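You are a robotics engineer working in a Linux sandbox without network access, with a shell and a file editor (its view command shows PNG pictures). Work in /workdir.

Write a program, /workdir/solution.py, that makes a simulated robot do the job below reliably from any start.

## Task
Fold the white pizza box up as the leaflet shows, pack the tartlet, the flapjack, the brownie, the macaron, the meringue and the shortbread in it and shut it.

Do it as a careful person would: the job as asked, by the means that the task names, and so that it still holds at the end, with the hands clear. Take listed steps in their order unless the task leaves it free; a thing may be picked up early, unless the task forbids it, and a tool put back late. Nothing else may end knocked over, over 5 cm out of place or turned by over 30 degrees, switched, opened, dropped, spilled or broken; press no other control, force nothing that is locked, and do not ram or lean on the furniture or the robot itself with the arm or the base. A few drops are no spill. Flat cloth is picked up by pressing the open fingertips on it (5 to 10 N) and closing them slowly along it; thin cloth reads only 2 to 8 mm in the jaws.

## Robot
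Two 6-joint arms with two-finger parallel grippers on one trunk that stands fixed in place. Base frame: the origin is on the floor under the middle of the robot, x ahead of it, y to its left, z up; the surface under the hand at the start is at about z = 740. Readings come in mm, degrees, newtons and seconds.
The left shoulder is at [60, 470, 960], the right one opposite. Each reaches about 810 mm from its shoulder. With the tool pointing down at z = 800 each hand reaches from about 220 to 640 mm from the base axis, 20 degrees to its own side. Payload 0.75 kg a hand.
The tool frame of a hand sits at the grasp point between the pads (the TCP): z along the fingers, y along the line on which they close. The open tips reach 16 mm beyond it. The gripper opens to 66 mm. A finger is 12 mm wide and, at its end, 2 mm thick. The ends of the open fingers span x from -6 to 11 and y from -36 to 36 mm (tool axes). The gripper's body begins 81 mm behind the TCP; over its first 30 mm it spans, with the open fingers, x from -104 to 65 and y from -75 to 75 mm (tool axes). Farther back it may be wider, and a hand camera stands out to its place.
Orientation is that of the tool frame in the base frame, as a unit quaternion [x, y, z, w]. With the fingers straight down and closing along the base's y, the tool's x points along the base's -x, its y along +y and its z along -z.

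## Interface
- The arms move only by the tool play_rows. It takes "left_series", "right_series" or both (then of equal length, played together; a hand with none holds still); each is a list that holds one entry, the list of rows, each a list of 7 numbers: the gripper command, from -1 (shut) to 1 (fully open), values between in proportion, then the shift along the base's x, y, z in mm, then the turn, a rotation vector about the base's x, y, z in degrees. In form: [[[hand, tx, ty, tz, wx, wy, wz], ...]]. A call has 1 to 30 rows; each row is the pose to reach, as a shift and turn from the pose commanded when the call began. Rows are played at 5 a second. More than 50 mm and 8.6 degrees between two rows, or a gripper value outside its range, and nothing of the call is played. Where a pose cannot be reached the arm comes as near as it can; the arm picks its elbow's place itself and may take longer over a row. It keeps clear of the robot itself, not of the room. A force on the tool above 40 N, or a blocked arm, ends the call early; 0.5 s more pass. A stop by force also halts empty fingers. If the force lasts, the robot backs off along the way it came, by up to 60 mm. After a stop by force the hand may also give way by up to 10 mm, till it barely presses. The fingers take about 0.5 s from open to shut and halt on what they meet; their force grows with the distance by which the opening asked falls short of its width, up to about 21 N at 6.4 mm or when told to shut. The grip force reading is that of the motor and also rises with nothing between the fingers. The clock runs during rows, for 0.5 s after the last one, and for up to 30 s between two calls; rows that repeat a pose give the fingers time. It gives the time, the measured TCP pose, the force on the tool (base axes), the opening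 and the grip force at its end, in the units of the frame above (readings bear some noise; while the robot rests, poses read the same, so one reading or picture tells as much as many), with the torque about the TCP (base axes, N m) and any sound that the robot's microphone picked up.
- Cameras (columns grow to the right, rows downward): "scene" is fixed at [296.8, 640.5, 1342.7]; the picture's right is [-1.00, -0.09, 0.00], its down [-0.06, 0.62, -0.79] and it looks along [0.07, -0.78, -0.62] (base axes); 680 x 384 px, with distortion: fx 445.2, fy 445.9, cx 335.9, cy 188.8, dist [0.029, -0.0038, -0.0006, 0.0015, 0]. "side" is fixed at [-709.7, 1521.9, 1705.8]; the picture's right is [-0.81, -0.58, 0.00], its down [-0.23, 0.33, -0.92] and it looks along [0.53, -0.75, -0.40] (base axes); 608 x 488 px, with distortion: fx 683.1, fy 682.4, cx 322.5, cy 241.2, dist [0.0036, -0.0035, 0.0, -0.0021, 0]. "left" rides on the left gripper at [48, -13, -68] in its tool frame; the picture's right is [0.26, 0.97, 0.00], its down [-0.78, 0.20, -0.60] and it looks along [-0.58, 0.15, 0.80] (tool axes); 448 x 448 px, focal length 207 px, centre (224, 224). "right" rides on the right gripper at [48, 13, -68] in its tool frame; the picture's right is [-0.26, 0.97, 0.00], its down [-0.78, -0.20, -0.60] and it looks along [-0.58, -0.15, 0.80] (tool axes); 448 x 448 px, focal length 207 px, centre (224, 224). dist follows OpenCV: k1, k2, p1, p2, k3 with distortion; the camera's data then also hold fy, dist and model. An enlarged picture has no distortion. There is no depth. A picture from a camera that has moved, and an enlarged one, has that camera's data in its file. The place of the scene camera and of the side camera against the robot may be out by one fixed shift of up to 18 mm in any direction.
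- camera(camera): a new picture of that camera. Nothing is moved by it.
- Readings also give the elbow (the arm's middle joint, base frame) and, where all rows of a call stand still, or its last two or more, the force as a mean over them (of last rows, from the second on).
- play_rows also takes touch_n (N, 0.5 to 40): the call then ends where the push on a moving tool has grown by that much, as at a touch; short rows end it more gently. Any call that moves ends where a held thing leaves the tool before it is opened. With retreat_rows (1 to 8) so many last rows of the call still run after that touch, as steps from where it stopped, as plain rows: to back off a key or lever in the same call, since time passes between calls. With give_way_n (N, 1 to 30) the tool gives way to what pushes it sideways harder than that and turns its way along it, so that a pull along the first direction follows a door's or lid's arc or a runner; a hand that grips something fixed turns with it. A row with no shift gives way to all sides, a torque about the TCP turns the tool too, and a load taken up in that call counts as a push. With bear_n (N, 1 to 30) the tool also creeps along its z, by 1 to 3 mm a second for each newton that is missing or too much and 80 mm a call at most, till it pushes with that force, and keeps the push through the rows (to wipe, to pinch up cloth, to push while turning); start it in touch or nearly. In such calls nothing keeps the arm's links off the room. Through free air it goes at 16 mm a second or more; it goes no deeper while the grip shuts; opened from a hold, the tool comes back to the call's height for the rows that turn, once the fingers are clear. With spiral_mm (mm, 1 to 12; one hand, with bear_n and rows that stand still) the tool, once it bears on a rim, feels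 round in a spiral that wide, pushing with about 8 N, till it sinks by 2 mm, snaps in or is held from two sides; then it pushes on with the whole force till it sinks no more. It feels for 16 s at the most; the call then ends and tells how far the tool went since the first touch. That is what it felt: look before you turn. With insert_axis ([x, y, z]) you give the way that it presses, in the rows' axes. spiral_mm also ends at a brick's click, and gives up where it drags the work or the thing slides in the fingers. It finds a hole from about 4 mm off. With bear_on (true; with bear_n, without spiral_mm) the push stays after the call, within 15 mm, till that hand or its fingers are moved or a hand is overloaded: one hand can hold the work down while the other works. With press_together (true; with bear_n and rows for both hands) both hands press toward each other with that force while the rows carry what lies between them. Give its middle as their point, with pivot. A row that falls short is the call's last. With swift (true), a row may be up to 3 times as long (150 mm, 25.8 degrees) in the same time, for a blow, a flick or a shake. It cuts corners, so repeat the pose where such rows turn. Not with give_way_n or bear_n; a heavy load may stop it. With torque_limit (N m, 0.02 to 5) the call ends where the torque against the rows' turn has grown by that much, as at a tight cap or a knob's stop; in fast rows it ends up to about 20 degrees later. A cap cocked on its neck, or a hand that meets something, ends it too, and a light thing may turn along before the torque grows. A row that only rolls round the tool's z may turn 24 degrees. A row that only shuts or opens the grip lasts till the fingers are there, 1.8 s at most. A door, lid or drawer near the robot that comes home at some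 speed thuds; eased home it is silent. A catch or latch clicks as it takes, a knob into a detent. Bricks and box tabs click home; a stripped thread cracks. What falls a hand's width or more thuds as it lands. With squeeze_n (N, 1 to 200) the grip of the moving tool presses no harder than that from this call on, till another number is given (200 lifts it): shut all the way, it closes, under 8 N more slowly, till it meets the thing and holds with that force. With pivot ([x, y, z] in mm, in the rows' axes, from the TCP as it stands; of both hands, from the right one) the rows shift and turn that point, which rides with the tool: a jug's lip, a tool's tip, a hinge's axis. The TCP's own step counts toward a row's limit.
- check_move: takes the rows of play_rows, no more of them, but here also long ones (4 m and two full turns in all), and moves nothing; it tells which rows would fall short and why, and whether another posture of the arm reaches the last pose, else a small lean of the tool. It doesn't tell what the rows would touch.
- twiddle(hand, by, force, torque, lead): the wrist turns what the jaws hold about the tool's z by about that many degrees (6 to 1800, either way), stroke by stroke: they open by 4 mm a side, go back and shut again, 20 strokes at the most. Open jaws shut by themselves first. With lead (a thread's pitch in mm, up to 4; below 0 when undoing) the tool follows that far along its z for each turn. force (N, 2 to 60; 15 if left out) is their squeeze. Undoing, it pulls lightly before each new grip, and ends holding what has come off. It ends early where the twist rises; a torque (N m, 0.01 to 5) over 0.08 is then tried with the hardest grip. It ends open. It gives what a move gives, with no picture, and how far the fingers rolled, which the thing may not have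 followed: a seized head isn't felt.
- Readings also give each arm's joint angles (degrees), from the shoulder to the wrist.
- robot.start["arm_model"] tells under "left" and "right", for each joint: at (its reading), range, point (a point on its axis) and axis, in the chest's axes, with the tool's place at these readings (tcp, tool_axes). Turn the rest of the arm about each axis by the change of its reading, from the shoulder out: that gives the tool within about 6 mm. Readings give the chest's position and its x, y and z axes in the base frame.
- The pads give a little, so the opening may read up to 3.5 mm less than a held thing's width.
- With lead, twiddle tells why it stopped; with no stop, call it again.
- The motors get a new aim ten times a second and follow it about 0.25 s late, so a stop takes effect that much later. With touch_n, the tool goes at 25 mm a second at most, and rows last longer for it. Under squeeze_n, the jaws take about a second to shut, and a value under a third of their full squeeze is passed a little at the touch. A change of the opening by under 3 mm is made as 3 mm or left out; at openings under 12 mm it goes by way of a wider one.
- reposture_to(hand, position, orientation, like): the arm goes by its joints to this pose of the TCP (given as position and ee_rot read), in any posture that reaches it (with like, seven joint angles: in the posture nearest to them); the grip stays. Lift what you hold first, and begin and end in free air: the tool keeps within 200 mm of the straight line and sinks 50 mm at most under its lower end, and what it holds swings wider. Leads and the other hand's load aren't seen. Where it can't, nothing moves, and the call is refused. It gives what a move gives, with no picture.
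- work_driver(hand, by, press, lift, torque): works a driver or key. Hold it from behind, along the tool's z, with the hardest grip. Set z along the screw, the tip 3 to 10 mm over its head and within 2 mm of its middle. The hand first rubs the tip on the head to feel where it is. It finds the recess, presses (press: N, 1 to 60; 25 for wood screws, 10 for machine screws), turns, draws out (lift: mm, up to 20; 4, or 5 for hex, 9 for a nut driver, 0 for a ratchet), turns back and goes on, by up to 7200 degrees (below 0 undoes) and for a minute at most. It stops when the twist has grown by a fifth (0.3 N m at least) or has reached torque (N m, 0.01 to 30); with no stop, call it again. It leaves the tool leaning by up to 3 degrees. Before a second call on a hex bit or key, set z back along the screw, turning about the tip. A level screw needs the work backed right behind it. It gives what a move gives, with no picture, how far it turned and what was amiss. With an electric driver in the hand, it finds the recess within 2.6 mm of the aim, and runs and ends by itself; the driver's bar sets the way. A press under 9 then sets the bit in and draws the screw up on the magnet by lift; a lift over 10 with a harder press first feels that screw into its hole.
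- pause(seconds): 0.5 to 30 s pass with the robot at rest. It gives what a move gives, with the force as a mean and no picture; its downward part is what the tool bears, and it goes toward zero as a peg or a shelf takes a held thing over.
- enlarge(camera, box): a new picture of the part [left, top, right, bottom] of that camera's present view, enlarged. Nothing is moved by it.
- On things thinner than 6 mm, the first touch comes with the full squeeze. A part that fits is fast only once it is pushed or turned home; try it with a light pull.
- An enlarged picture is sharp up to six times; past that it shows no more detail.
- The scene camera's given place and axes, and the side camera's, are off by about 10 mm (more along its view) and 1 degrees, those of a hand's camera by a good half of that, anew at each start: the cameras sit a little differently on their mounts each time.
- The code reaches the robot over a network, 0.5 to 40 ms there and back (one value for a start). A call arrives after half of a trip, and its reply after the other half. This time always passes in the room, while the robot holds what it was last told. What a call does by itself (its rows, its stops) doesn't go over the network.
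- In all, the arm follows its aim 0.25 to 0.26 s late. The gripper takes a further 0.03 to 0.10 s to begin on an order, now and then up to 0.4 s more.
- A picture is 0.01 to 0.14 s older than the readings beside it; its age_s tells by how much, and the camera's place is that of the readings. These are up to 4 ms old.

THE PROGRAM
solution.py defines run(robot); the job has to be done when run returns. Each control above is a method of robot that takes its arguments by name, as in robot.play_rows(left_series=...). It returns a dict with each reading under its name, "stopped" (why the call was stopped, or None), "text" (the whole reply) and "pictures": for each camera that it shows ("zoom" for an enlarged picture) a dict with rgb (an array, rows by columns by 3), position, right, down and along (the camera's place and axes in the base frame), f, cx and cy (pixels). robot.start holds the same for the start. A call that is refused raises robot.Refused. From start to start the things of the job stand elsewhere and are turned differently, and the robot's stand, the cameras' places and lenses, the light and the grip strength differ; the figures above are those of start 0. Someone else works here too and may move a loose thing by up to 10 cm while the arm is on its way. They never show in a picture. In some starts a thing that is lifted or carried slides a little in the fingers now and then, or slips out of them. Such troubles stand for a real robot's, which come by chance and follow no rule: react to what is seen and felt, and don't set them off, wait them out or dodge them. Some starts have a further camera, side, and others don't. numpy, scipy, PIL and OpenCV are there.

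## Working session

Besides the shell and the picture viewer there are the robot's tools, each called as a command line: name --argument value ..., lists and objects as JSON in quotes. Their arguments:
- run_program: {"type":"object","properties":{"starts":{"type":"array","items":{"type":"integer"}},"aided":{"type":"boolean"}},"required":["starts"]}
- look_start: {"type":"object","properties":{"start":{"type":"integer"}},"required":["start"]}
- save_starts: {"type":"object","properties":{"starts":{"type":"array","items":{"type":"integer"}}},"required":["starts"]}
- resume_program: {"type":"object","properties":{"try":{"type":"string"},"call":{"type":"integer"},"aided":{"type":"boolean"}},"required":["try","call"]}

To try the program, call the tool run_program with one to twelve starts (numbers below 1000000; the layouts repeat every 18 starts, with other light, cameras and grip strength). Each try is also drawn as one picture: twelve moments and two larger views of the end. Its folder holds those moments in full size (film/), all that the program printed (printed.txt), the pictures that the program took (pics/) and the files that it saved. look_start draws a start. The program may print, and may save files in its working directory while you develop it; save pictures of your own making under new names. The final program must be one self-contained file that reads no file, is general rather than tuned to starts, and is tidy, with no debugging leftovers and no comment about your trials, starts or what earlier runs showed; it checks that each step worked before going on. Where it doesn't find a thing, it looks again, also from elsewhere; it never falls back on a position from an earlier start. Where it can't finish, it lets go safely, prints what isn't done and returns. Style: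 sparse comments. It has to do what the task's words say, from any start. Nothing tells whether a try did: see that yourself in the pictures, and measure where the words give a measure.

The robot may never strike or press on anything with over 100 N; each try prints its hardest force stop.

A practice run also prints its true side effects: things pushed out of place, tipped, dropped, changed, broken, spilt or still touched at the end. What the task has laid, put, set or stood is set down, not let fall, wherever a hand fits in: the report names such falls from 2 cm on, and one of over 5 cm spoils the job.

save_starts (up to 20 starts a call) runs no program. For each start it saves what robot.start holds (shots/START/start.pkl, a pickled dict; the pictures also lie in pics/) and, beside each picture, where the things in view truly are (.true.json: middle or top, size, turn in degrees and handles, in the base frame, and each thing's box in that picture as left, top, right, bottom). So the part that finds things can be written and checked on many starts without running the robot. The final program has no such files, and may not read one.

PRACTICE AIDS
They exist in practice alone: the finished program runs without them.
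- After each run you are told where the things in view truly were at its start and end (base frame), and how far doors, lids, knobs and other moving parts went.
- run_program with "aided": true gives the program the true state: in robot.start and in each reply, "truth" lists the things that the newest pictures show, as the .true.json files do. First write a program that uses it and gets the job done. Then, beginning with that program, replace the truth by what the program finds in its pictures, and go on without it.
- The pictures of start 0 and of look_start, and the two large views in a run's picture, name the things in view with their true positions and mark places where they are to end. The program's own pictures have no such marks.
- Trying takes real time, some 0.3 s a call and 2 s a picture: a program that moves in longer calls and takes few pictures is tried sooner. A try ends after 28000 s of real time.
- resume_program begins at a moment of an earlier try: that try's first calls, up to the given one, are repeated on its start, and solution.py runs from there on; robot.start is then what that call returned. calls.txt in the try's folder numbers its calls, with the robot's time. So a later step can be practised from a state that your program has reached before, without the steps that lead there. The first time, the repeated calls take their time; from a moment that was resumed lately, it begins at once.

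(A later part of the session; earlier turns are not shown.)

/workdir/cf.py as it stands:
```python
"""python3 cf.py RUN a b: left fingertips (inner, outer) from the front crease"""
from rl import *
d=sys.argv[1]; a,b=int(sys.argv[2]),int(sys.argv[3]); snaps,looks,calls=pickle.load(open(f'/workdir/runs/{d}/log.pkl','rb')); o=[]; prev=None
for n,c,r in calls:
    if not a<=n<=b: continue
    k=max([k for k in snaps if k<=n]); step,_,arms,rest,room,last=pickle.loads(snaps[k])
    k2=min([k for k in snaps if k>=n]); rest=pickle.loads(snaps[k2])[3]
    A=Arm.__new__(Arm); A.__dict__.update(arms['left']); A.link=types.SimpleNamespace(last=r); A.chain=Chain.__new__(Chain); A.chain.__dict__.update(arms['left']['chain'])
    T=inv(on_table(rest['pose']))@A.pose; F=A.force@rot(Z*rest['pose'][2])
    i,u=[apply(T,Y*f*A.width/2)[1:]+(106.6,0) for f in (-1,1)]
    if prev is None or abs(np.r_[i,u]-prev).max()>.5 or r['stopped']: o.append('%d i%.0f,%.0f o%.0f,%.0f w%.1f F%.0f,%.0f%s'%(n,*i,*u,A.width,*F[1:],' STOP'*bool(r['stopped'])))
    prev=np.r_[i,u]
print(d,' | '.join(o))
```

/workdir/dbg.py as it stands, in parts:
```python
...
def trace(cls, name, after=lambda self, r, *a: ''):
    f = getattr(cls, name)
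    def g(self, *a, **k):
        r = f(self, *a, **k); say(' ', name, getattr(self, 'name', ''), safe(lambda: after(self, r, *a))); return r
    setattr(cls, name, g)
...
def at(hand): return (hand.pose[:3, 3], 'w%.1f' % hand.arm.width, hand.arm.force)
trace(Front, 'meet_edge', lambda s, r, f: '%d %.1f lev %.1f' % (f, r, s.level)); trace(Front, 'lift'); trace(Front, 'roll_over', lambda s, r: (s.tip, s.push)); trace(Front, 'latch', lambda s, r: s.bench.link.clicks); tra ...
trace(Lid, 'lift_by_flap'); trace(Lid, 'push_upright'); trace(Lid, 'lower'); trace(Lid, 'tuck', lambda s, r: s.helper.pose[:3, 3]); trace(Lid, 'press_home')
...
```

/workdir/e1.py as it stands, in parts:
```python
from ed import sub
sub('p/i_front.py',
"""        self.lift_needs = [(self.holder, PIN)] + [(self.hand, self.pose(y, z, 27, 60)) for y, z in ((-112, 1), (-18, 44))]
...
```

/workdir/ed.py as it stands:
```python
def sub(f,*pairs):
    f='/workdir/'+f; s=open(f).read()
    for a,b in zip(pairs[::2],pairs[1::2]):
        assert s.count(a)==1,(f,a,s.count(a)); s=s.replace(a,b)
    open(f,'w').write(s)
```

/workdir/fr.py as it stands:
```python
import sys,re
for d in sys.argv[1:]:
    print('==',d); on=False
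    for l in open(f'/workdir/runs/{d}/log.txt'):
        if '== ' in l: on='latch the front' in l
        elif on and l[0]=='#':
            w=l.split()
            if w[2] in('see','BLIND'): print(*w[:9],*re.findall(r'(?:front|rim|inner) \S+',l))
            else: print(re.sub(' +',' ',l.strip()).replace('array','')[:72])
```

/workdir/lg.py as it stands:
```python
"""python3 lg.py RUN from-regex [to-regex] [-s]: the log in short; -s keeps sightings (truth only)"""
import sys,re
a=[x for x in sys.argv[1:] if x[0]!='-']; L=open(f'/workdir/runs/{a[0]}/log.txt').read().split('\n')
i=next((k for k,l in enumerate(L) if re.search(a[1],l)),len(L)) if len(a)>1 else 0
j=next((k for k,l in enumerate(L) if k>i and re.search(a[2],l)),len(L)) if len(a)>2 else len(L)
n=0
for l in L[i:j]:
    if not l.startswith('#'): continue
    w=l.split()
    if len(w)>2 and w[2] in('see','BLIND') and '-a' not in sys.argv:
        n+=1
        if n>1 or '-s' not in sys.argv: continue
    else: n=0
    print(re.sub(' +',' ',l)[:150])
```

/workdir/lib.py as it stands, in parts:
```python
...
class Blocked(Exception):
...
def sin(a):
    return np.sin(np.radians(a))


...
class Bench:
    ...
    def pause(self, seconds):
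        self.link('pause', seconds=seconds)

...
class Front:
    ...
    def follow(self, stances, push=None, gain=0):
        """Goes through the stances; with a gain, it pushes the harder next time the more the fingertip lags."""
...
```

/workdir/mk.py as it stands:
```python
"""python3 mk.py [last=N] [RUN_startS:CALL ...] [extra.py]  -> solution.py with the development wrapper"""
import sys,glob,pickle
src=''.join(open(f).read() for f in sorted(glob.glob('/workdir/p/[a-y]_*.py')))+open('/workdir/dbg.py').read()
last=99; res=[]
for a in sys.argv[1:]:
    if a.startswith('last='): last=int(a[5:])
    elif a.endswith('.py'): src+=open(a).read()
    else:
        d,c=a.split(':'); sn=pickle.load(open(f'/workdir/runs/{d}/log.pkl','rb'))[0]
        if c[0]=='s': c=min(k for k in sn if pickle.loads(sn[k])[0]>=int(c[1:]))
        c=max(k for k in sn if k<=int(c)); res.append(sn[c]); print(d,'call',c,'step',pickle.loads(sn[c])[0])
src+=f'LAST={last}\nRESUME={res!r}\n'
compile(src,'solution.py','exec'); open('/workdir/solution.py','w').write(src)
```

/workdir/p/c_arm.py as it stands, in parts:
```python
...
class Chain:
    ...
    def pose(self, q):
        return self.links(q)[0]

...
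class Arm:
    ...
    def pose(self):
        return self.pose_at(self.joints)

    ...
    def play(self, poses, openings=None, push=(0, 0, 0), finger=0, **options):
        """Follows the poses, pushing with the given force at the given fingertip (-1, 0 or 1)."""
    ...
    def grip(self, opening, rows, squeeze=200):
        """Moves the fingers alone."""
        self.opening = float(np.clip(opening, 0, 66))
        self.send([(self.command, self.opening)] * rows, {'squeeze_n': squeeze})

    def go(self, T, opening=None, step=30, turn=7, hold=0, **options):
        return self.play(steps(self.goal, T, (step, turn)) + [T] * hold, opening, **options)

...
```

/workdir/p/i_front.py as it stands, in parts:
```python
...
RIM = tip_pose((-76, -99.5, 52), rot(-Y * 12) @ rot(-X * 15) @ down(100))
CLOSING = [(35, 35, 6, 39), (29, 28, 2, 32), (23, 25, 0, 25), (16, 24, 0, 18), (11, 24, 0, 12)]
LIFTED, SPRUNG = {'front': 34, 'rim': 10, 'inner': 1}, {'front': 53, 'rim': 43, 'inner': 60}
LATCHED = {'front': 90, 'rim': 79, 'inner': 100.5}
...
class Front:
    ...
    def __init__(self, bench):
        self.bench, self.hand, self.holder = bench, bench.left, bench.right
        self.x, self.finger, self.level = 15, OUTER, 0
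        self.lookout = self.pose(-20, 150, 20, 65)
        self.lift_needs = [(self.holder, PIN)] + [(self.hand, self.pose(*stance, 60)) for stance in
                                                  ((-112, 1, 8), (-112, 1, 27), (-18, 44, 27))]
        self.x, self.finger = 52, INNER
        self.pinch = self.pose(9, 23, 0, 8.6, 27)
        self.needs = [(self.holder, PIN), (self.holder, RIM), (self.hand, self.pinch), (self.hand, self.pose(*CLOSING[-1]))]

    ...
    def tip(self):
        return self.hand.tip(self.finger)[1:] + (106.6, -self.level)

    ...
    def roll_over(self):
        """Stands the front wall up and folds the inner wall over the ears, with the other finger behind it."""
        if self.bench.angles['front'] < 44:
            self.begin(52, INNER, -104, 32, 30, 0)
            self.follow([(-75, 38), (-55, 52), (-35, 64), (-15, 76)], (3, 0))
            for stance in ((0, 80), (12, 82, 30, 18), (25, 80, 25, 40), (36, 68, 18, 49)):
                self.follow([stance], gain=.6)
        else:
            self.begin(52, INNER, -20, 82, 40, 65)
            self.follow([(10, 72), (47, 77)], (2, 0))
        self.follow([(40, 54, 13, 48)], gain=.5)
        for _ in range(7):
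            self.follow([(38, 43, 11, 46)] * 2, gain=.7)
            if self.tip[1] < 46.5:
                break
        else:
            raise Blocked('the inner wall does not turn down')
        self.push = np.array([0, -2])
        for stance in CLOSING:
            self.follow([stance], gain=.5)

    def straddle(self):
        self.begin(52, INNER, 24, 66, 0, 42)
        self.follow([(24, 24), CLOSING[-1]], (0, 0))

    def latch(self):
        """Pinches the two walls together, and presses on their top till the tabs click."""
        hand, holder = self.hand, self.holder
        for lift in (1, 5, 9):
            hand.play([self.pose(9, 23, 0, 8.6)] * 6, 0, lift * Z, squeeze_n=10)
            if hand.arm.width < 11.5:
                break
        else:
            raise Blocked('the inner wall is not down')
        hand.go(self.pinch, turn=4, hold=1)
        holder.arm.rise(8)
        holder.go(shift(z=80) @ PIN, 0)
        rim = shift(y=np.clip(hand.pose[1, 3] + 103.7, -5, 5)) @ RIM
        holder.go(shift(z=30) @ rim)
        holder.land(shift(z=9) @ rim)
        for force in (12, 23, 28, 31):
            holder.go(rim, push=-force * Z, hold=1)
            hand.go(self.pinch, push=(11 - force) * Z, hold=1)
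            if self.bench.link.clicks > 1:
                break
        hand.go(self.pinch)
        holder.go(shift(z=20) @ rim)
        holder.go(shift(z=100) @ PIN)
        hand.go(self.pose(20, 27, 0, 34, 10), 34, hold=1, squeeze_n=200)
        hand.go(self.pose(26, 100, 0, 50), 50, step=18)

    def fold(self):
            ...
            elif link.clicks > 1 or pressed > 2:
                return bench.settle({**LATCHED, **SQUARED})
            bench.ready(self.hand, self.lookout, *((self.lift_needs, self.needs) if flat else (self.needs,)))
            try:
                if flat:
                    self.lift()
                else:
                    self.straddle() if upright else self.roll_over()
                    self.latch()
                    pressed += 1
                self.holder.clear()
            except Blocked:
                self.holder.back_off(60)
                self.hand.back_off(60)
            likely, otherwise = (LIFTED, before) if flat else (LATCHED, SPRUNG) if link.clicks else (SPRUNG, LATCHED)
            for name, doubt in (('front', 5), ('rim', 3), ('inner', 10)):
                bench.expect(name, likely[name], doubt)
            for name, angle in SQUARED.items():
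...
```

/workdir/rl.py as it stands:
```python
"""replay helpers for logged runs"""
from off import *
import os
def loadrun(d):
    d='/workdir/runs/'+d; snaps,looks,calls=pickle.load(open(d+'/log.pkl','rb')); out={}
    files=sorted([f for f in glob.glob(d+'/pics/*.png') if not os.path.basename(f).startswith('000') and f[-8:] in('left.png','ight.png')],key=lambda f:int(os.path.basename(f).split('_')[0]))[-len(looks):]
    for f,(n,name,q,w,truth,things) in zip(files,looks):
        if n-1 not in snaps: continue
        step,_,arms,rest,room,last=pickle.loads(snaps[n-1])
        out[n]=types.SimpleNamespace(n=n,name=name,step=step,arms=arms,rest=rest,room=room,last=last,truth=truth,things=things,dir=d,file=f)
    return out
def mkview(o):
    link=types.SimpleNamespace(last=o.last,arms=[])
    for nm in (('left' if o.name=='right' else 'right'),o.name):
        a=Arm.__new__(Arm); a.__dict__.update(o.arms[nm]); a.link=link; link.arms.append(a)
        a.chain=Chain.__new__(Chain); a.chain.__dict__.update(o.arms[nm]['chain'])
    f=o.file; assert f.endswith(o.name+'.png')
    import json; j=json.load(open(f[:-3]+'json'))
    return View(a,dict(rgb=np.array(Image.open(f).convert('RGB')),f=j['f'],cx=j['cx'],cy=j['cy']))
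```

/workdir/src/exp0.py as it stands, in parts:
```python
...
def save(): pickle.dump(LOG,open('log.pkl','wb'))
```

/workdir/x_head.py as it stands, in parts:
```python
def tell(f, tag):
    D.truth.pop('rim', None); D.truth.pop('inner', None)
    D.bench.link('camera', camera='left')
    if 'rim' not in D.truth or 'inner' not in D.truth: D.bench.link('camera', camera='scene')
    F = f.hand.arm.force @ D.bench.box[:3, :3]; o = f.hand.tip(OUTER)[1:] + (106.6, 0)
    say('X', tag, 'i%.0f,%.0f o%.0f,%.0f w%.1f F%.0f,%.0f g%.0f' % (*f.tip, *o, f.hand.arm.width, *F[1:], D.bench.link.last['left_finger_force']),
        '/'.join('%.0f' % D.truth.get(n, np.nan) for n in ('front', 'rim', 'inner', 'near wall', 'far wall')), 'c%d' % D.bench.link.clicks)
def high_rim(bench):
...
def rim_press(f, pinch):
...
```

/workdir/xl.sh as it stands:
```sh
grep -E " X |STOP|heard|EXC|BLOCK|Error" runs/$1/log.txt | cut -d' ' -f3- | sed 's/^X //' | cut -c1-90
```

```bash
cd /workdir && python3 fr.py 091_start88 091_start86 | grep -v -E "meet_edge|MOVE" | cut -c1-100 | head -34; python3 cf.py 091_start88 562 590 | cut -c1-110; sed -n '/def roll_over/,/def fold/p' p_old3/i_front.py
```

```text
== 091_start88
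#475 694s see l 301 -240 176 d1 0.90/162*
#507 742s lift
#513 748s see l 300 -241 176 d1 0.92/135* front 34(34) rim 5(8) inner 3(1)?
#525 767s see l 370 -151 174 d1 0.89/131 rim 4(8) inner 0(1)
#546 793s roll_over (([21.9, 11.6]), ([-12. , -7.4]))
#560 809s see l 366 -144 174 d8 0.90/159* front 62(51) rim 39(54) inner 46(37)?
#577 831s STOP stopped in row 2 (left hand): the held thing left the too
#590 845s see l 371 -152 173 d9 0.71/98* front 90(90) rim 68(73)? inner 124(106)?
== 091_start86
#403 590s see l 327 -211 168 d7 0.88/181*
#425 622s lift
#431 628s see l 327 -212 168 d1 0.89/146* front 35(34) rim 5(13) inner 8(1)?
#443 647s see l 363 -144 162 d5 0.86/144 rim 4(13) inner 6(1)
#464 672s roll_over (([20.1, 11.8]), ([-10.8, -6.9]))
#478 688s see l 364 -146 162 d2 0.78/168* front 54(50) rim 46(55)? inner 49(37)?
#497 712s roll_over (([20.9, 13.5]), ([-12. , -6.4]))
#511 729s see l 363 -146 162 d2 0.82/165* front 58(50) rim 41(55)? inner 57(42)?
#530 754s STOP stopped in row 1 (left hand): the held thing left the too
#543 767s see l 364 -153 162 d7 0.69/134* front 71(90) rim 38(70) inner 68(108)?
#562 793s STOP stopped in row 1 (left hand): the held thing left the too
#575 806s see l 364 -152 162 d1 0.71/139* front 73(90) rim 38(70)? inner 67(106)?
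#594 832s roll_over (([9.1, 9. ]), ([0.2, 0.5]))
#604 844s ['heard: click, click']
#608 849s latch True
#612 854s see l 364 -154 162 d2 0.73/133* front 71(90) rim 38(80) inner 68(98)?
#631 878s roll_over (([ 8.7, 10.2]), ([2.6, 0.6]))
#647 897s latch False
#651 901s see l 361 -154 163 d3 0.73/132* front 72(89) rim 38(82) inner 68(97)?
#670 926s roll_over (([8.9, 9.4]), ([1.5, 2.3]))
#686 945s latch False
#690 949s see l 358 -155 163 d4 0.72/132* front 71(89) rim 38(85) inner 68(94)?
#709 974s roll_over (([ 8.5, 10. ]), ([1.2, 2. ]))
#725 993s latch False
091_start88 562 i-26,171 o-87,149 w64.7 F3,-0 | 566 i-20,138 o-70,97 w64.7 F4,-1 | 567 i-20,78 o-70,36 w64.7 F
    def roll_over(self):
        angles, rest = self.bench.angles, ROLL_OVER
        if angles['rim'] + angles['inner'] < 60:
            self.begin(52, INNER, -104, 32, 30, 0)
            self.follow([(-75, 38), (-55, 52), (-35, 64), (-15, 76)], (3, 0))
            self.follow([(0, 80), (12, 80, 30, 14)], gain=.7)
        else:
            self.begin(52, INNER, -20, 82, 40, 65)
            self.follow([(10, 72), (47, 77)], (2, 0))
            rest = ROLL_OVER[2:]
        for stance in rest:
            self.follow([stance], gain=.5)

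    def latch(self):
        """Pinches the two walls together, and presses on their top till the tabs click; tells whether they did."""
        hand, holder, clicks = self.hand, self.holder, 0
        hand.play([self.pose(9, 10, 0, 8.6)] * 6, 0, (0, 0, -2), squeeze_n=10)
        if hand.arm.width > 11.5:
            raise Blocked('the inner wall is not down')
        hand.go(self.pinch, turn=4, hold=1)
        holder.arm.rise(8)
        holder.go(shift(z=80) @ PIN, 0)
        rim = shift(y=np.clip(hand.pose[1, 3] + 103.7, -5, 5)) @ RIM
        holder.go(shift(z=30) @ rim)
        holder.land(shift(z=9) @ rim)
        for force in (12, 22, 27, 31):
            clicks += holder.go(rim, push=-force * Z, hold=1)['text'].count('click')
            if clicks > 1:
                break
        holder.go(shift(z=20) @ rim)
        holder.go(shift(z=100) @ PIN)
        hand.go(self.pose(20, 14, 0, 34, 10), 34, hold=1, squeeze_n=200)
        hand.go(self.pose(26, 100, 0, 50), 50, step=18)
        return clicks > 0

    def fold(self):
```

```bash
cd /workdir && grep -n "ROLL_OVER =" -A2 p_old3/i_front.py; python3 cf.py 091_start88 568 580 | tr '|' '\n'; python3 cf.py 091_start86 485 499 | tr '|' '\n';  python3 cf.py 091_start86 519 533 | tr '|' '\n'
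```

```text
7:ROLL_OVER = [(24, 74, 30, 30), (34, 63, 30, 42), (38, 50, 30, 48), (39, 44, 28, 48), (34, 34, 26, 46), (32, 28, 20, 42),
8-             (28, 22, 14, 36), (24, 16, 8, 30), (20, 12, 2, 24), (14, 10, 0, 18), (11, 10, 0, 12)]
9-LIFTED, SPRUNG = {'front': 35, 'rim': 5, 'inner': 8}, {'front': 52, 'rim': 38, 'inner': 64}
091_start88 568 i-21,78 o-71,36 w64.7 F3,-2 
 569 i-20,80 o-70,38 w64.7 F2,-2 
 570 i46,76 o-4,34 w65.0 F-4,1 
 571 i42,55 o1,30 w48.2 F-3,3 
 572 i41,47 o-2,24 w48.7 F-2,5 
 573 i41,42 o-1,21 w47.0 F4,8 
 574 i40,40 o-0,24 w43.7 F4,15 
 575 i39,37 o4,26 w37.2 F6,16 
 576 i37,33 o6,27 w32.2 F13,17 
 577 i16,8 o-8,7 w24.1 F-1,0 STOP
091_start86 485 i-19,80 o-69,39 w64.5 F1,0 
 486 i-20,78 o-70,37 w64.5 F-1,0 
 487 i-20,82 o-70,40 w64.5 F1,-2 
 488 i44,74 o-5,33 w64.7 F-5,2 
 489 i40,52 o-2,28 w48.1 F-4,2 
 490 i40,45 o-3,22 w48.1 F-3,3 
 491 i38,36 o-3,15 w45.6 F-0,2 
 492 i34,28 o-5,14 w42.1 F-0,3 
 493 i27,20 o-8,11 w36.1 F-0,3 
 494 i25,16 o-5,11 w30.2 F-2,3 
 495 i23,13 o-2,12 w24.8 F-0,4 
 496 i22,13 o1,13 w21.1 F2,6 
 497 i21,13 o1,13 w20.2 F5,9
091_start86 519 i-18,79 o-68,37 w65.3 F-2,-0 
 520 i-18,80 o-68,39 w65.3 F1,-1 
 521 i45,76 o-5,34 w65.7 F-4,2 
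 522 i40,54 o-1,30 w48.0 F-4,2 
 523 i41,48 o-2,25 w48.4 F-3,4 
 524 i39,37 o-2,17 w46.0 F1,4 
 525 i37,33 o-2,18 w41.9 F1,8 
 526 i23,13 o-13,5 w36.8 F1,5 
 527 i23,12 o-7,8 w30.2 F-1,2 
 528 i23,12 o-1,11 w24.4 F-1,3 
 529 i22,12 o3,12 w18.7 F4,2 
 530 i15,11 o4,11 w10.7 F2,0 STOP
```

```bash
cd /workdir && cat > x_c.py <<'EOF'
def main(bench):
    f = high_rim(bench); hand = f.hand
    f.push = np.array([0, -2])
    for stance in [(40, 32, 6, 44), (37, 22, 3, 41), (32, 15, 0, 35), (28, 12, -2, 30)]:
        f.follow([stance], gain=.4)
    tell(f, 'arc')
    for k in range(4):
        w = hand.arm.width
        hand.play([f.pose(min(w, 20), 12, -4, min(w, 20))] * 4, 0, squeeze_n=200); tell(f, 'full')
        if hand.arm.width < 8.9: break
        for tilt in (4, 12):
            w = hand.arm.width
            hand.play([f.pose(w - 1, 13 + w * sin(tilt), tilt, w)] * 3, 0); tell(f, 'tilt%d' % tilt)
        w = hand.arm.width
        hand.play([f.pose(w + 2, 12, -4, w + 3)] * 3, w + 3); tell(f, 'back')
    pinch = f.pose(9, 18, 0, 8.6, 27)
    hand.arm.grip(0, 3, 14); tell(f, 'soft')
    hand.go(pinch, turn=4, hold=1); tell(f, 'lean')
    rim_press(f, pinch)
    bench.pause(.5)
EOF
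python3 mk.py 092_start90:520 x_head.py x_c.py
```

```text
092_start90 call 519 step 3
```

resume_program --try "092_start90" --call 519 --aided true

```text
start 90: the program ran to its end; ended at 782 s after 54 calls; force stops 0; side effects: tb box front is still touched; tb box roll is still touched; tb box inner is still touched; picture: runs/098_start90/film.png
truly, at the start (base frame, mm): white pizza box middle [452.0, -228.0, 741.0], turned -175.0 degrees; tartlet middle [434.0, 248.0, 753.0], turned -114.0 degrees; white pizza box inside top [452.0, -230.0, 743.0], turned -175.0 degrees; flapjack middle [395.0, 176.0, 753.0], turned -30.0 degrees; brownie middle [510.0, 208.0, 754.0], turned -123.0 degrees; macaron middle [471.0, 135.0, 754.0], turned -111.0 degrees; meringue middle [586.0, 167.0, 754.0], turned -25.0 degrees; shortbread middle [547.0, 95.0, 752.0], turned -32.0 degrees; white pizza box right front ear middle [315.0, -108.0, 741.0], turned to -0.0 degrees (shut 90.0, open 0.0); white pizza box front wall middle [440.0, -98.0, 741.0], turned to -0.0 degrees (shut 90.0, open 0.0); white pizza box wall top middle [437.0, -70.0, 741.0], turned to 0.0 degrees (shut 90.0, open 0.0); white pizza box inner wall middle [435.0, -44.0, 741.0], turned to 0.0 degrees (shut 90.0, open 0.0); white pizza box right side middle [327.0, -240.0, 741.0], turned to 0.0 degrees (shut 90.0, open 0.0); white pizza box left front ear middle [564.0, -84.0, 741.0], turned to -0.0 degrees (shut 90.0, open 0.0); small baking tray middle [490.0, 171.0, 744.0], turned -118.0 degrees; white pizza box right back ear middle [339.0, -369.0, 741.0], turned to 0.0 degrees (shut 90.0, open 0.0)
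truly, at the end (base frame, mm): white pizza box middle [357.0, -154.0, 742.0], turned 174.0 degrees; tartlet middle [434.0, 248.0, 753.0], turned -114.0 degrees; white pizza box inside top [357.0, -156.0, 743.0], turned 174.0 degrees; flapjack middle [395.0, 176.0, 753.0], turned -30.0 degrees; brownie middle [510.0, 208.0, 754.0], turned -123.0 degrees; macaron middle [471.0, 135.0, 754.0], turned -111.0 degrees; meringue middle [586.0, 167.0, 754.0], turned -25.0 degrees; shortbread middle [547.0, 95.0, 752.0], turned -32.0 degrees; white pizza box right front ear middle [296.0, -44.0, 767.0], turned to 89.6 degrees (shut 90.0, open 0.0); white pizza box left front ear middle [441.0, -59.0, 766.0], turned to 89.6 degrees (shut 90.0, open 0.0); white pizza box inner wall middle [368.0, -55.0, 767.0], turned to 99.7 degrees (shut 90.0, open 0.0); white pizza box front wall middle [368.0, -48.0, 766.0], turned to 89.7 degrees (shut 90.0, open 0.0); white pizza box wall top middle [368.0, -51.0, 791.0], turned to 80.8 degrees (shut 90.0, open 0.0); white pizza box left side middle [459.0, -165.0, 766.0], turned to 88.8 degrees (shut 90.0, open 0.0); white pizza box right side middle [256.0, -144.0, 767.0], turned to 88.8 degrees (shut 90.0, open 0.0); white pizza box left back ear middle [421.0, -268.0, 766.0], turned to 83.2 degrees (shut 90.0, open 0.0)
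truly, parts that move: white pizza box right front ear turns from 90 (shut) to 0 (open) degrees: -0 at the start, -0 to 106 on the way, 89.6 at the end; white pizza box front wall turns from 90 (shut) to 0 (open) degrees: -0 at the start, -0 to 92.2 on the way, 89.7 at the end; white pizza box wall top turns from 90 (shut) to 0 (open) degrees: 0 at the start, 0 to 94.5 on the way, 80.8 at the end; white pizza box inner wall turns from 90 (shut) to 0 (open) degrees: 0 at the start, 0 to 110.8 on the way, 99.7 at the end; white pizza box right side turns from 90 (shut) to 0 (open) degrees: 0 at the start, 0 to 88.8 on the way, 88.8 at the end; white pizza box left front ear turns from 90 (shut) to 0 (open) degrees: -0 at the start, -0 to 89.6 on the way, 89.6 at the end; white pizza box right back ear turns from 90 (shut) to 0 (open) degrees: 0 at the start, 0 to 84.4 on the way, 84.4 at the end; white pizza box left side turns from 90 (shut) to 0 (open) degrees: 82.5 at the start, 81.2 to 90 on the way, 88.8 at the end
```

```bash
cd /workdir && sh xl.sh 098_start90
```

```text
root i22,40 o-8,33 w31.4 F1,16 g3 80/70/53/84/90 c0
out i36,36 o-9,27 w45.6 F-5,4 g0 85/77/42/84/88 c0
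arc i26,14 o-3,15 w28.6 F-2,5 g1 89/94/56/84/90 c0
full i20,14 o-2,15 w22.4 F1,6 g26 90/94/64/84/90 c0
tilt4 i14,16 o-2,15 w15.7 F1,-1 g23 89/79/88/84/89 c0
tilt12 i10,18 o-2,16 w12.0 F1,2 g22 90/70/106/84/89 c0
back i12,13 o-3,14 w14.6 F-6,0 g0 90/70/106/84/89 c0
full i7,13 o-2,13 w8.7 F-13,5 g28 90/69/111/84/88 c0
soft i7,13 o-2,13 w9.0 F-13,4 g15 90/70/110/84/88 c0
lean i6,14 o-2,14 w8.7 F7,-5 g14 90/70/110/84/88 c0
over i10,14 o1,14 w8.7 F4,-2 g14 90/70/110/88/88 c0
press 12 14 i10,14 o1,14 w8.7 F4,-2 g14 90/72/108/88/88 c0
press 20 18 i10,14 o1,14 w8.7 F4,-4 g14 90/74/106/88/88 c0
['heard: click, click']
press 26 25 i9,14 o1,14 w8.7 F4,-5 g14 90/81/100/89/89 c2
```

```bash
cd /workdir && cp -r p p_old4 && python3 - <<'EOF'
from ed import sub
sub('p/i_front.py',
"CLOSING = [(35, 35, 6, 39), (29, 28, 2, 32), (23, 25, 0, 25), (16, 24, 0, 18), (11, 24, 0, 12)]\n",
"ARC = [(40, 54, 13, 48), (39, 43, 10, 46), (39, 32, 6, 44), (36, 22, 3, 40), (32, 15, 0, 35), (28, 12, -2, 30)]\n",
"self.pinch = self.pose(9, 23, 0, 8.6, 27)", "self.pinch = self.pose(8, 14, 0, 8.6, 27)",
"(self.hand, self.pose(*CLOSING[-1]))]", "(self.hand, self.pose(*ARC[-1]))]",
'''        self.follow([(40, 54, 13, 48)], gain=.5)
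        for _ in range(7):
            self.follow([(38, 43, 11, 46)] * 2, gain=.7)
            if self.tip[1] < 46.5:
                break
        else:
            raise Blocked('the inner wall does not turn down')
        self.push = np.array([0, -2])
        for stance in CLOSING:
            self.follow([stance], gain=.5)
''','''        for stance in ARC:
            for _ in range(5):
                self.follow([stance], gain=.6)
                if self.tip[1] < stance[1] + 6:
                    break
            if self.tip[1] < stance[1] - 4:    # it has snapped past an ear
                self.push = np.array([0, -2])
''',
"self.follow([(24, 24), CLOSING[-1]], (0, 0))", "self.follow([(24, 24), (22, 12, -2, 26)], (0, 0))",
'''    def latch(self):
        """Pinches the two walls together, and presses on their top till the tabs click."""
        hand, holder = self.hand, self.holder
        for lift in (1, 5, 9):
            hand.play([self.pose(9, 23, 0, 8.6)] * 6, 0, lift * Z, squeeze_n=10)
            if hand.arm.width < 11.5:
                break
        else:
            raise Blocked('the inner wall is not down')
        hand.go(self.pinch, turn=4, hold=1)
''','''    def close_up(self):
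        """Pinches the two walls together. Where the tabs jam on the base, a roll of the pinch draws the inner wall up."""
        hand, arm = self.hand, self.hand.arm
        for stroke in range(5):
            width = min(arm.width - 4, 20)
            hand.play([self.pose(width - 1, 12, -3, width)] * 4, 0, squeeze_n=200)
            if arm.width < 9.1 + .4 * stroke:
                break
            for tilt in (4, 12):
                hand.play([self.pose(arm.width - 1, 13 + arm.width * sin(tilt), tilt, arm.width)] * 3, 0)
            hand.play([self.pose(arm.width + 2, 12, -3, arm.width + 3)] * 3, arm.width + 3)
        if not 7 < arm.width < 11:
            raise Blocked('the inner wall is not down')
        arm.grip(0, 3, 14)

    def latch(self):
        """Presses on the top of the pinched walls till the tabs click."""
        hand, holder = self.hand, self.holder
        hand.go(self.pinch, turn=4, hold=1)
''',
"hand.go(self.pose(20, 27, 0, 34, 10), 34,", "hand.go(self.pose(20, 18, 0, 34, 10), 34,",
'''                    self.latch()
''','''                    self.close_up()
                    self.latch()
''')
sub('dbg.py', "trace(Front, 'straddle')", "trace(Front, 'straddle'); trace(Front, 'close_up', lambda s, r: '%.1f' % s.hand.arm.width)")
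EOF
python3 mk.py last=4 092_start90:520; python3 lg.py 092_start107 'raise the side' | cut -c1-150 | head -40
```

```text
092_start90 call 519 step 3
#61 66s == raise the side walls 15:13
#71 78s feel near wall level -2.3 skew -0.2
#84 94s bite near wall tilt 25 w 53.5 x -8.3 extra 3
#99 116s bite near wall tilt 48 w 43.4 x -2.7 extra 3
#113 137s STOP row 3 (right hand): the held thing left the tool; the comma
#127 156s ['heard: thud']
#132 162s EXC Traceback (most recent call last):
```

resume_program --try "092_start90" --call 519 --aided true

```text
start 90: the program ran to its end; ended at 809 s after 60 calls; force stops 0; side effects: none; picture: runs/099_start90/film.png
truly, at the start (base frame, mm): white pizza box middle [452.0, -228.0, 741.0], turned -175.0 degrees; tartlet middle [434.0, 248.0, 753.0], turned -114.0 degrees; white pizza box inside top [452.0, -230.0, 743.0], turned -175.0 degrees; flapjack middle [395.0, 176.0, 753.0], turned -30.0 degrees; brownie middle [510.0, 208.0, 754.0], turned -123.0 degrees; macaron middle [471.0, 135.0, 754.0], turned -111.0 degrees; meringue middle [586.0, 167.0, 754.0], turned -25.0 degrees; shortbread middle [547.0, 95.0, 752.0], turned -32.0 degrees; white pizza box right front ear middle [315.0, -108.0, 741.0], turned to -0.0 degrees (shut 90.0, open 0.0); white pizza box front wall middle [440.0, -98.0, 741.0], turned to -0.0 degrees (shut 90.0, open 0.0); white pizza box wall top middle [437.0, -70.0, 741.0], turned to 0.0 degrees (shut 90.0, open 0.0); white pizza box inner wall middle [435.0, -44.0, 741.0], turned to 0.0 degrees (shut 90.0, open 0.0); white pizza box right side middle [327.0, -240.0, 741.0], turned to 0.0 degrees (shut 90.0, open 0.0); white pizza box left front ear middle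 [564.0, -84.0, 741.0], turned to -0.0 degrees (shut 90.0, open 0.0); small baking tray middle [490.0, 171.0, 744.0], turned -118.0 degrees; white pizza box right back ear middle [339.0, -369.0, 741.0], turned to 0.0 degrees (shut 90.0, open 0.0)
truly, at the end (base frame, mm): white pizza box middle [358.0, -112.0, 741.0], turned 155.0 degrees; tartlet middle [434.0, 248.0, 753.0], turned -114.0 degrees; white pizza box inside top [357.0, -113.0, 743.0], turned 155.0 degrees; flapjack middle [395.0, 176.0, 753.0], turned -30.0 degrees; brownie middle [510.0, 208.0, 754.0], turned -123.0 degrees; macaron middle [471.0, 135.0, 754.0], turned -111.0 degrees; meringue middle [586.0, 167.0, 754.0], turned -25.0 degrees; shortbread middle [547.0, 95.0, 752.0], turned -32.0 degrees; white pizza box wall top middle [402.0, -18.0, 790.0], turned to 79.8 degrees (shut 90.0, open 0.0); white pizza box inner wall middle [400.0, -21.0, 767.0], turned to 99.2 degrees (shut 90.0, open 0.0); white pizza box front wall middle [403.0, -15.0, 766.0], turned to 89.5 degrees (shut 90.0, open 0.0); white pizza box right front ear middle [336.0, 13.0, 766.0], turned to 89.6 degrees (shut 90.0, open 0.0); white pizza box left front ear middle [468.0, -49.0, 766.0], turned to 89.6 degrees (shut 90.0, open 0.0); white pizza box right side middle [266.0, -69.0, 766.0], turned to 88.8 degrees (shut 90.0, open 0.0); white pizza box left side middle [450.0, -155.0, 766.0], turned to 88.8 degrees (shut 90.0, open 0.0); small baking tray middle [490.0, 171.0, 744.0], turned -118.0 degrees
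truly, parts that move: white pizza box right front ear turns from 90 (shut) to 0 (open) degrees: -0 at the start, -0 to 104.9 on the way, 89.6 at the end; white pizza box front wall turns from 90 (shut) to 0 (open) degrees: -0 at the start, -0 to 91.8 on the way, 89.5 at the end; white pizza box wall top turns from 90 (shut) to 0 (open) degrees: 0 at the start, 0 to 81.4 on the way, 79.8 at the end; white pizza box inner wall turns from 90 (shut) to 0 (open) degrees: 0 at the start, 0 to 115 on the way, 99.2 at the end; white pizza box right side turns from 90 (shut) to 0 (open) degrees: 0 at the start, 0 to 89.2 on the way, 88.8 at the end; white pizza box left front ear turns from 90 (shut) to 0 (open) degrees: -0 at the start, -0 to 89.8 on the way, 89.6 at the end; white pizza box right back ear turns from 90 (shut) to 0 (open) degrees: 0 at the start, 0 to 84.4 on the way, 84.4 at the end; white pizza box left side turns from 90 (shut) to 0 (open) degrees: 82.5 at the start, 81.2 to 88.8 on the way, 88.8 at the end
#579 end {'inner': 99.2, 'rim': 79.8, 'nfea': 89.6, 'front': 89.5, 'ffea': 89.6, 'nwa': 88.8, 'fwa': 88.8, 'nbea': 84.4, 'fbea': 83.1}
```

```bash
cd /workdir && python3 fr.py 099_start90; python3 cf.py 099_start90 520 570 | cut -c1-1800
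```

```text
== 099_start90
#520 734s MOVE [ 372. -154. 174.] -> [ 370. -110. 156.] grip [103. -55. 
#524 740s see r 370 -155 175 d2 0.91/106 front 38(35) rim 10(12)? inner 4(1)?
#535 756s see l 371 -111 156 d2 0.88/150 front 36(34) rim 10(12)? inner -4(1)?
#556 782s roll_over (([25.8, 13.4]), ([ 2.2, -3.3]))
#558 784s close_up 8.7
#569 796s ['heard: click, click']
#574 803s latch 2
#578 807s see l 364 -116 155 d9 0.88/87* front 89(90) rim 79(80)? inner 110(99)?
#579 809s end {'inner': 99.2, 'rim': 79.8, 'nfea': 89.6, 'front': 89.5, 
099_start90 520 i43,173 o-18,150 w65.0 F-3,-1 | 521 i-339,289 o-404,289 w65.0 F-0,1 | 522 i-341,288 o-405,289 w65.0 F1,1 | 523 i-341,289 o-406,289 w65.0 F1,1 | 525 i-241,288 o-301,289 w65.0 F1,0 | 533 i42,173 o-19,151 w65.0 F-2,-1 | 536 i42,173 o-19,151 w65.0 F-1,1 | 541 i-104,102 o-104,102 w0.0 F1,-1 | 542 i-104,34 o-104,34 w0.0 F0,0 | 543 i-105,31 o-105,31 w0.0 F-0,1 | 544 i-104,31 o-104,31 w0.0 F-0,0 | 545 i-12,75 o-12,75 w0.0 F-3,-3 | 546 i2,81 o2,81 w0.0 F-4,0 | 547 i10,82 o-6,73 w18.2 F-3,1 | 548 i24,81 o-11,64 w39.5 F-5,2 | 549 i38,69 o-8,54 w48.7 F-5,3 | 550 i42,59 o-6,47 w48.7 F-5,7 | 551 i42,50 o-3,42 w45.9 F-3,11 | 552 i41,48 o-5,39 w46.5 F1,10 | 553 i31,22 o-12,18 w43.7 F-1,5 | 554 i37,22 o-3,20 w40.3 F-2,4 | 555 i30,16 o-3,16 w32.8 F-3,3 | 556 i26,13 o-3,15 w29.1 F-5,5 | 557 i6,13 o-2,13 w8.7 F-8,5 | 559 i6,14 o-3,14 w8.4 F3,-3 | 560 i11,14 o2,14 w8.4 F1,-3 | 562 i11,14 o3,14 w8.4 F2,-2 | 566 i10,14 o2,14 w8.4 F3,-4 | 568 i9,12 o0,12 w8.7 F3,2 | 570 i9,13 o0,13 w8.7 F-2,-6
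```

```bash
cd /workdir && cat cl.py lg.py mp.py | head -60; cut -c1-170 runs/092_start107/log.txt | sed -n 1,22p; python3 cl.py 092_start107 84 132 r | cut -c1-130
```

```text
"""python3 cl.py RUN a b [l|r]: calls with tip pose in the box frame"""
from rl import *
d=sys.argv[1]; a,b=int(sys.argv[2]),int(sys.argv[3]); snaps,looks,calls=pickle.load(open(f'/workdir/runs/{d}/log.pkl','rb')); prev={}
for n,c,r in calls:
    if n>b: break
    if n<a-1: continue
    k=max([k for k in snaps if k<=n] or [min(snaps)]); step,_,arms,rest,room,last=pickle.loads(snaps[k]); out=[]
    for nm in ('left','right'):
        A=Arm.__new__(Arm); A.__dict__.update(arms[nm]); A.link=types.SimpleNamespace(last=r); A.chain=Chain.__new__(Chain); A.chain.__dict__.update(arms[nm]['chain'])
        T=inv(on_table(rest['pose']))@A.pose; v=np.r_[T[:3,3],A.width]; F=A.force@rot(Z*rest['pose'][2])
        if (nm not in prev or abs(v-prev[nm]).max()>.4 or r['stopped']) and nm[0] in (sys.argv[4] if len(sys.argv)>4 else 'lr'):
            out.append('%s %.0f %.1f %.1f w%.1f F %.0f %.0f %.0f'%(nm[0],*v,*F))
        prev[nm]=v
    if n>=a and out: print(n,*out,'STOP' if r['stopped'] else '')
"""python3 lg.py RUN from-regex [to-regex] [-s]: the log in short; -s keeps sightings (truth only)"""
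import sys,re
a=[x for x in sys.argv[1:] if x[0]!='-']; L=open(f'/workdir/runs/{a[0]}/log.txt').read().split('\n')
i=next((k for k,l in enumerate(L) if re.search(a[1],l)),len(L)) if len(a)>1 else 0
j=next((k for k,l in enumerate(L) if k>i and re.search(a[2],l)),len(L)) if len(a)>2 else len(L)
n=0
for l in L[i:j]:
    if not l.startswith('#'): continue
    w=l.split()
    if len(w)>2 and w[2] in('see','BLIND') and '-a' not in sys.argv:
        n+=1
        if n>1 or '-s' not in sys.argv: continue
    else: n=0
    print(re.sub(' +',' ',l)[:150])
"""python3 mp.py RUN[:CALL] ...: mosaic of the calibration views with the room's limits, and the box at the call"""
from rl import *
ims=[]
for a in sys.argv[1:]:
    d,*n=a.split(':'); R=loadrun(d); snaps=pickle.load(open(f'/workdir/runs/{d}/log.pkl','rb'))[0]
    k=min(k for k in snaps if pickle.loads(snaps[k])[0]>=1); _,_,arms,rest,room,_=pickle.loads(snaps[k])
    room_=Room.__new__(Room); room_.__dict__.update(room)
    corner,size,scale=np.array([60,-900]),(350,640),2; st=[]
    for c in [c for c in R if c<k][1:]:
        rgb,seen=mkview(R[c]).from_above(corner,size,scale,TABLE); st.append(np.where(seen[...,None],np.float32(rgb),np.nan))
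    im=np.uint8(np.nan_to_num(np.nanmedian(st,0))).copy()
    cells=corner+(np.indices(size).transpose(1,2,0)+.5)*scale; P=np.concatenate([cells,np.full(size+(1,),TABLE)],-1)
    for f,col in((room_.from_leaflet(P),(255,0,0)),(room_.from_tray(P),(0,0,255)),(P[...,0]-room_.edge,(255,0,255)),(P[...,0]-184,(255,255,0)),(P[...,1]-room_.end,(0,255,255))): im[abs(f)<1.1]=col
    for kk,col in [(k,(0,255,0))]+[(max(c for c in snaps if c<=int(x)),(255,128,0)) for x in n]:
        r=pickle.loads(snaps[kk])[3]; p=edge_points(stacked(r['angles'],r['pose']),slice(None)); ij=np.clip(((p[:,:2]-corner)/scale).astype(int),0,np.array(size)-1); im[ij[:,0],ij[:,1]]=col
        print(d,kk,r['pose'].round(),'box margin %.0f'%room_.box_margin(on_table(r['pose']),r['angles']),{x:np.round(room[x],2) for x in('edge','foot','slant','left_end','right_end','end')})
    im=im[::-1,::-1].copy(); cv2.putText(im,a,(5,15),0,.5,(255,255,0)); ims.append(im)
sheet(ims,2)
#0 0s == find the box and the pastries 15:11
#57 62s   calibrate  (array([ 418., -131.,  170.]), {'edge': 215.5, 'end': -645.2, 'foot': 613.73, 'slant': 0.04, 'left_end': -4.5, 'right_end': -504.5})
#61 66s   find_pastries  {'ta': [-7.0, 3.0], 'fl': [-6.0, 3.0], 'br': [-5.0, 2.0], 'ma': [-5.0, 1.0], 'me': [-3.0, 4.0], 'sh': [-4.0, 1.0]}
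#61 66s == raise the side walls 15:13
#66 73s see r 418 -131 170 d1 0.96/129
#71 78s   feel near wall level -2.3 skew -0.2
#84 94s   bite near wall tilt 25 w 53.5 x -8.3 extra 3
#89 100s see r 419 -130 170 d0 0.96/127 nwa 13(12)?
#99 116s   bite near wall tilt 48 w 43.4 x -2.7 extra 3
#104 123s see r 420 -131 170 d2 0.96/120 nwa 36(31)?
#113 137s STOP row 3 (right hand): the held thing left the tool; the comma
#120 146s BLIND r 450 -148 174 d34 0.11/90* nwa 59(65)?
#123 149s BLIND r 426 -161 167 d30 0.01/132* nwa 55(65)?
#126 153s BLIND r 350 -153 165 d73 0.05/162* nwa 70(65)?
#127 156s ['heard: thud']
#129 158s BLIND r 472 -209 173 d93 0.12/115* nwa 77(64)?
#132 162s BLIND r 481 -141 165 d61 0.10/134* nwa 60(64)?
#132 162s EXC Traceback (most recent call last):
  File "solution.py", line 2304, in run
    say('==', STEPS[D.step][0], time.strftime('%H:%M', time.gmtime())); D.bench.pause(.5); attempt(D.bench, STEPS[D.step][1])
                                                                                           ~~~~~~~^^^^^^^^^^^^^^^^^^^^^^^^^^^
  File "solution.py", line 2180, in attempt
84 r 118 0.2 12.0 w53.5 F 9 3 21 
85 r 126 -0.1 0.6 w64.3 F -0 0 4 
86 r 122 1.6 8.6 w64.3 F -1 -3 -1 
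87 r 34 1.7 151.3 w64.3 F -1 1 -1 
88 r 34 1.4 151.9 w64.3 F 1 -0 -1 
90 r 121 -1.4 5.2 w64.3 F -1 -1 0 
91 r 122 0.1 4.5 w64.3 F -1 -1 -1 
92 r 123 0.2 0.2 w61.7 F 7 7 10 
93 r 123 0.4 -0.6 w60.0 F 2 3 12 
94 r 121 0.4 -0.4 w52.1 F 3 1 15 
95 r 121 0.2 4.6 w45.4 F 7 1 13 
96 r 120 0.1 9.2 w44.6 F 7 3 19 
97 r 118 0.3 14.0 w44.2 F 7 3 18 
98 r 114 0.3 18.0 w43.7 F 7 3 18 
100 r 130 -0.2 0.4 w63.6 F 1 -0 7 
101 r 122 -0.6 7.6 w63.8 F -0 -0 -2 
102 r 37 -0.5 153.4 w63.8 F 1 0 -1 
103 r 37 -0.8 154.0 w63.8 F 0 -1 -1 
105 r 122 0.2 6.3 w63.8 F -0 -1 1 
106 r 122 2.5 3.7 w63.8 F 0 -2 -0 
107 r 122 2.5 0.0 w61.4 F 9 8 10 
108 r 122 2.2 -0.6 w59.5 F 3 3 13 
109 r 117 2.6 -0.4 w41.5 F 2 0 12 
110 r 116 2.7 3.7 w36.0 F 6 4 18 
111 r 114 2.4 7.9 w35.3 F 7 3 19 
112 r 112 2.7 11.6 w34.3 F 8 5 19 
113 r 96 8.6 3.8 w3.1 F -1 -1 2 STOP
114 r 102 0.7 23.8 w61.9 F 2 3 19 
115 r 73 7.0 50.5 w66.0 F 2 -1 -2 
116 r 76 6.0 99.5 w66.0 F 0 0 -2 
117 r 76 6.8 100.1 w66.0 F -0 0 -0 
118 r 35 1.4 145.0 w66.0 F -2 -3 -1 
119 r 36 1.2 145.2 w66.0 F -1 -3 -2 
121 r 30 50.5 230.6 w66.0 F 0 -0 -2 
122 r 30 50.7 231.8 w66.0 F -0 -1 -1 
124 r 56 -9.6 231.9 w66.0 F 2 4 -2 
125 r 55 -10.8 232.2 w66.0 F 2 3 -1 
127 r -36 44.8 231.1 w66.0 F 3 3 -1 
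130 r 43 38.0 233.7 w66.0 F -2 -3 0 
```

View /workdir/runs/092_start107/film.png

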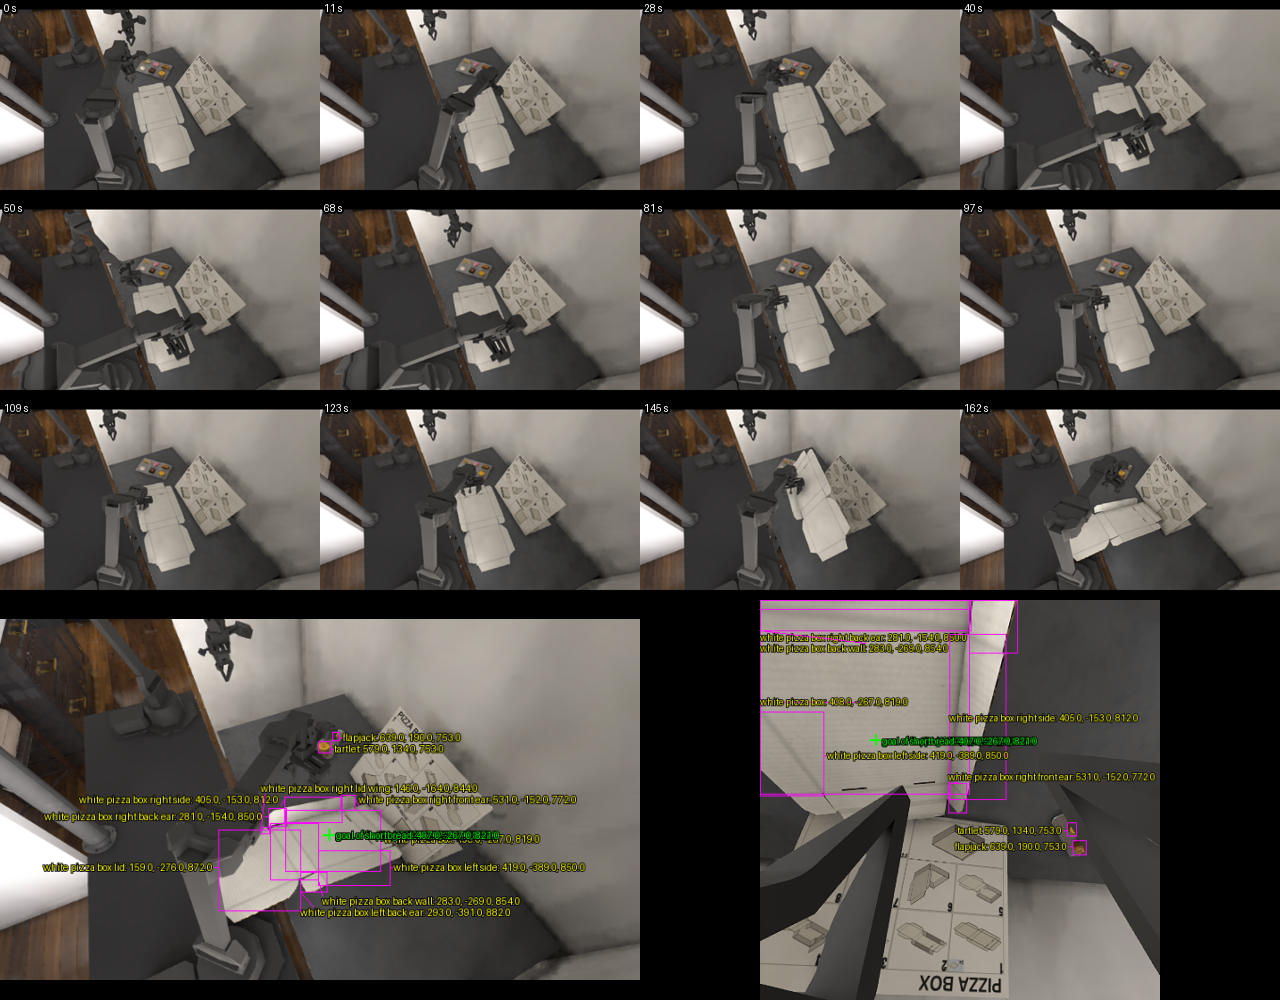

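```bash
cd /workdir && ls runs/092_start107/film runs/092_start107/pics | tr '\n' ' ' | cut -c1-1500; sed -n 113,118p runs/092_start107/calls.txt | cut -c1-200
```

```text
runs/092_start107/film: 00_0s.png 01_11s.png 02_28s.png 03_40s.png 04_50s.png 05_68s.png 06_81s.png 07_97s.png 08_109s.png 09_123s.png 10_145s.png 11_162s.png  runs/092_start107/pics: 000_left.json 000_left.png 000_right.json 000_right.png 000_scene.json 000_scene.png 000_side.json 000_side.png 008_right.json 008_right.png 011_right.json 011_right.png 015_right.json 015_right.png 018_right.json 018_right.png 022_right.json 022_right.png 025_right.json 025_right.png 029_right.json 029_right.png 033_right.json 033_right.png 038_left.json 038_left.png 041_left.json 041_left.png 045_left.json 045_left.png 048_left.json 048_left.png 052_left.json 052_left.png 056_left.json 056_left.png 059_left.json 059_left.png 063_left.json 063_left.png 068_right.json 068_right.png 072_left.json 072_left.png 078_right.json 078_right.png 106_right.json 106_right.png 125_right.json 125_right.png 144_right.json 144_right.png 147_right.json 147_right.png 150_right.json 150_right.png 154_right.json 154_right.png 157_right.json 157_right.png 
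113 137.2 s play_rows
114 139.2 s play_rows
115 140.6 s play_rows
116 141.5 s play_rows
117 142.3 s reposture_to
118 144.2 s play_rows
```

```bash
cd /workdir && python3 - <<'EOF'
from PIL import Image
a=Image.open('runs/092_start107/film/10_145s.png').convert('RGB'); b=Image.open('runs/092_start107/pics/144_right.png').convert('RGB')
print(a.size,b.size)
w,h=a.size
a=a.crop((int(w*.3),int(h*.1),int(w*.8),int(h*.9))); a=a.resize((int(a.size[0]*448/a.size[1]),448))
c=Image.new('RGB',(a.size[0]+448,448)); c.paste(a,(0,0)); c.paste(b,(a.size[0],0)); c.save('v/a.png')
EOF
```

```text
(640, 400) (448, 448)
```

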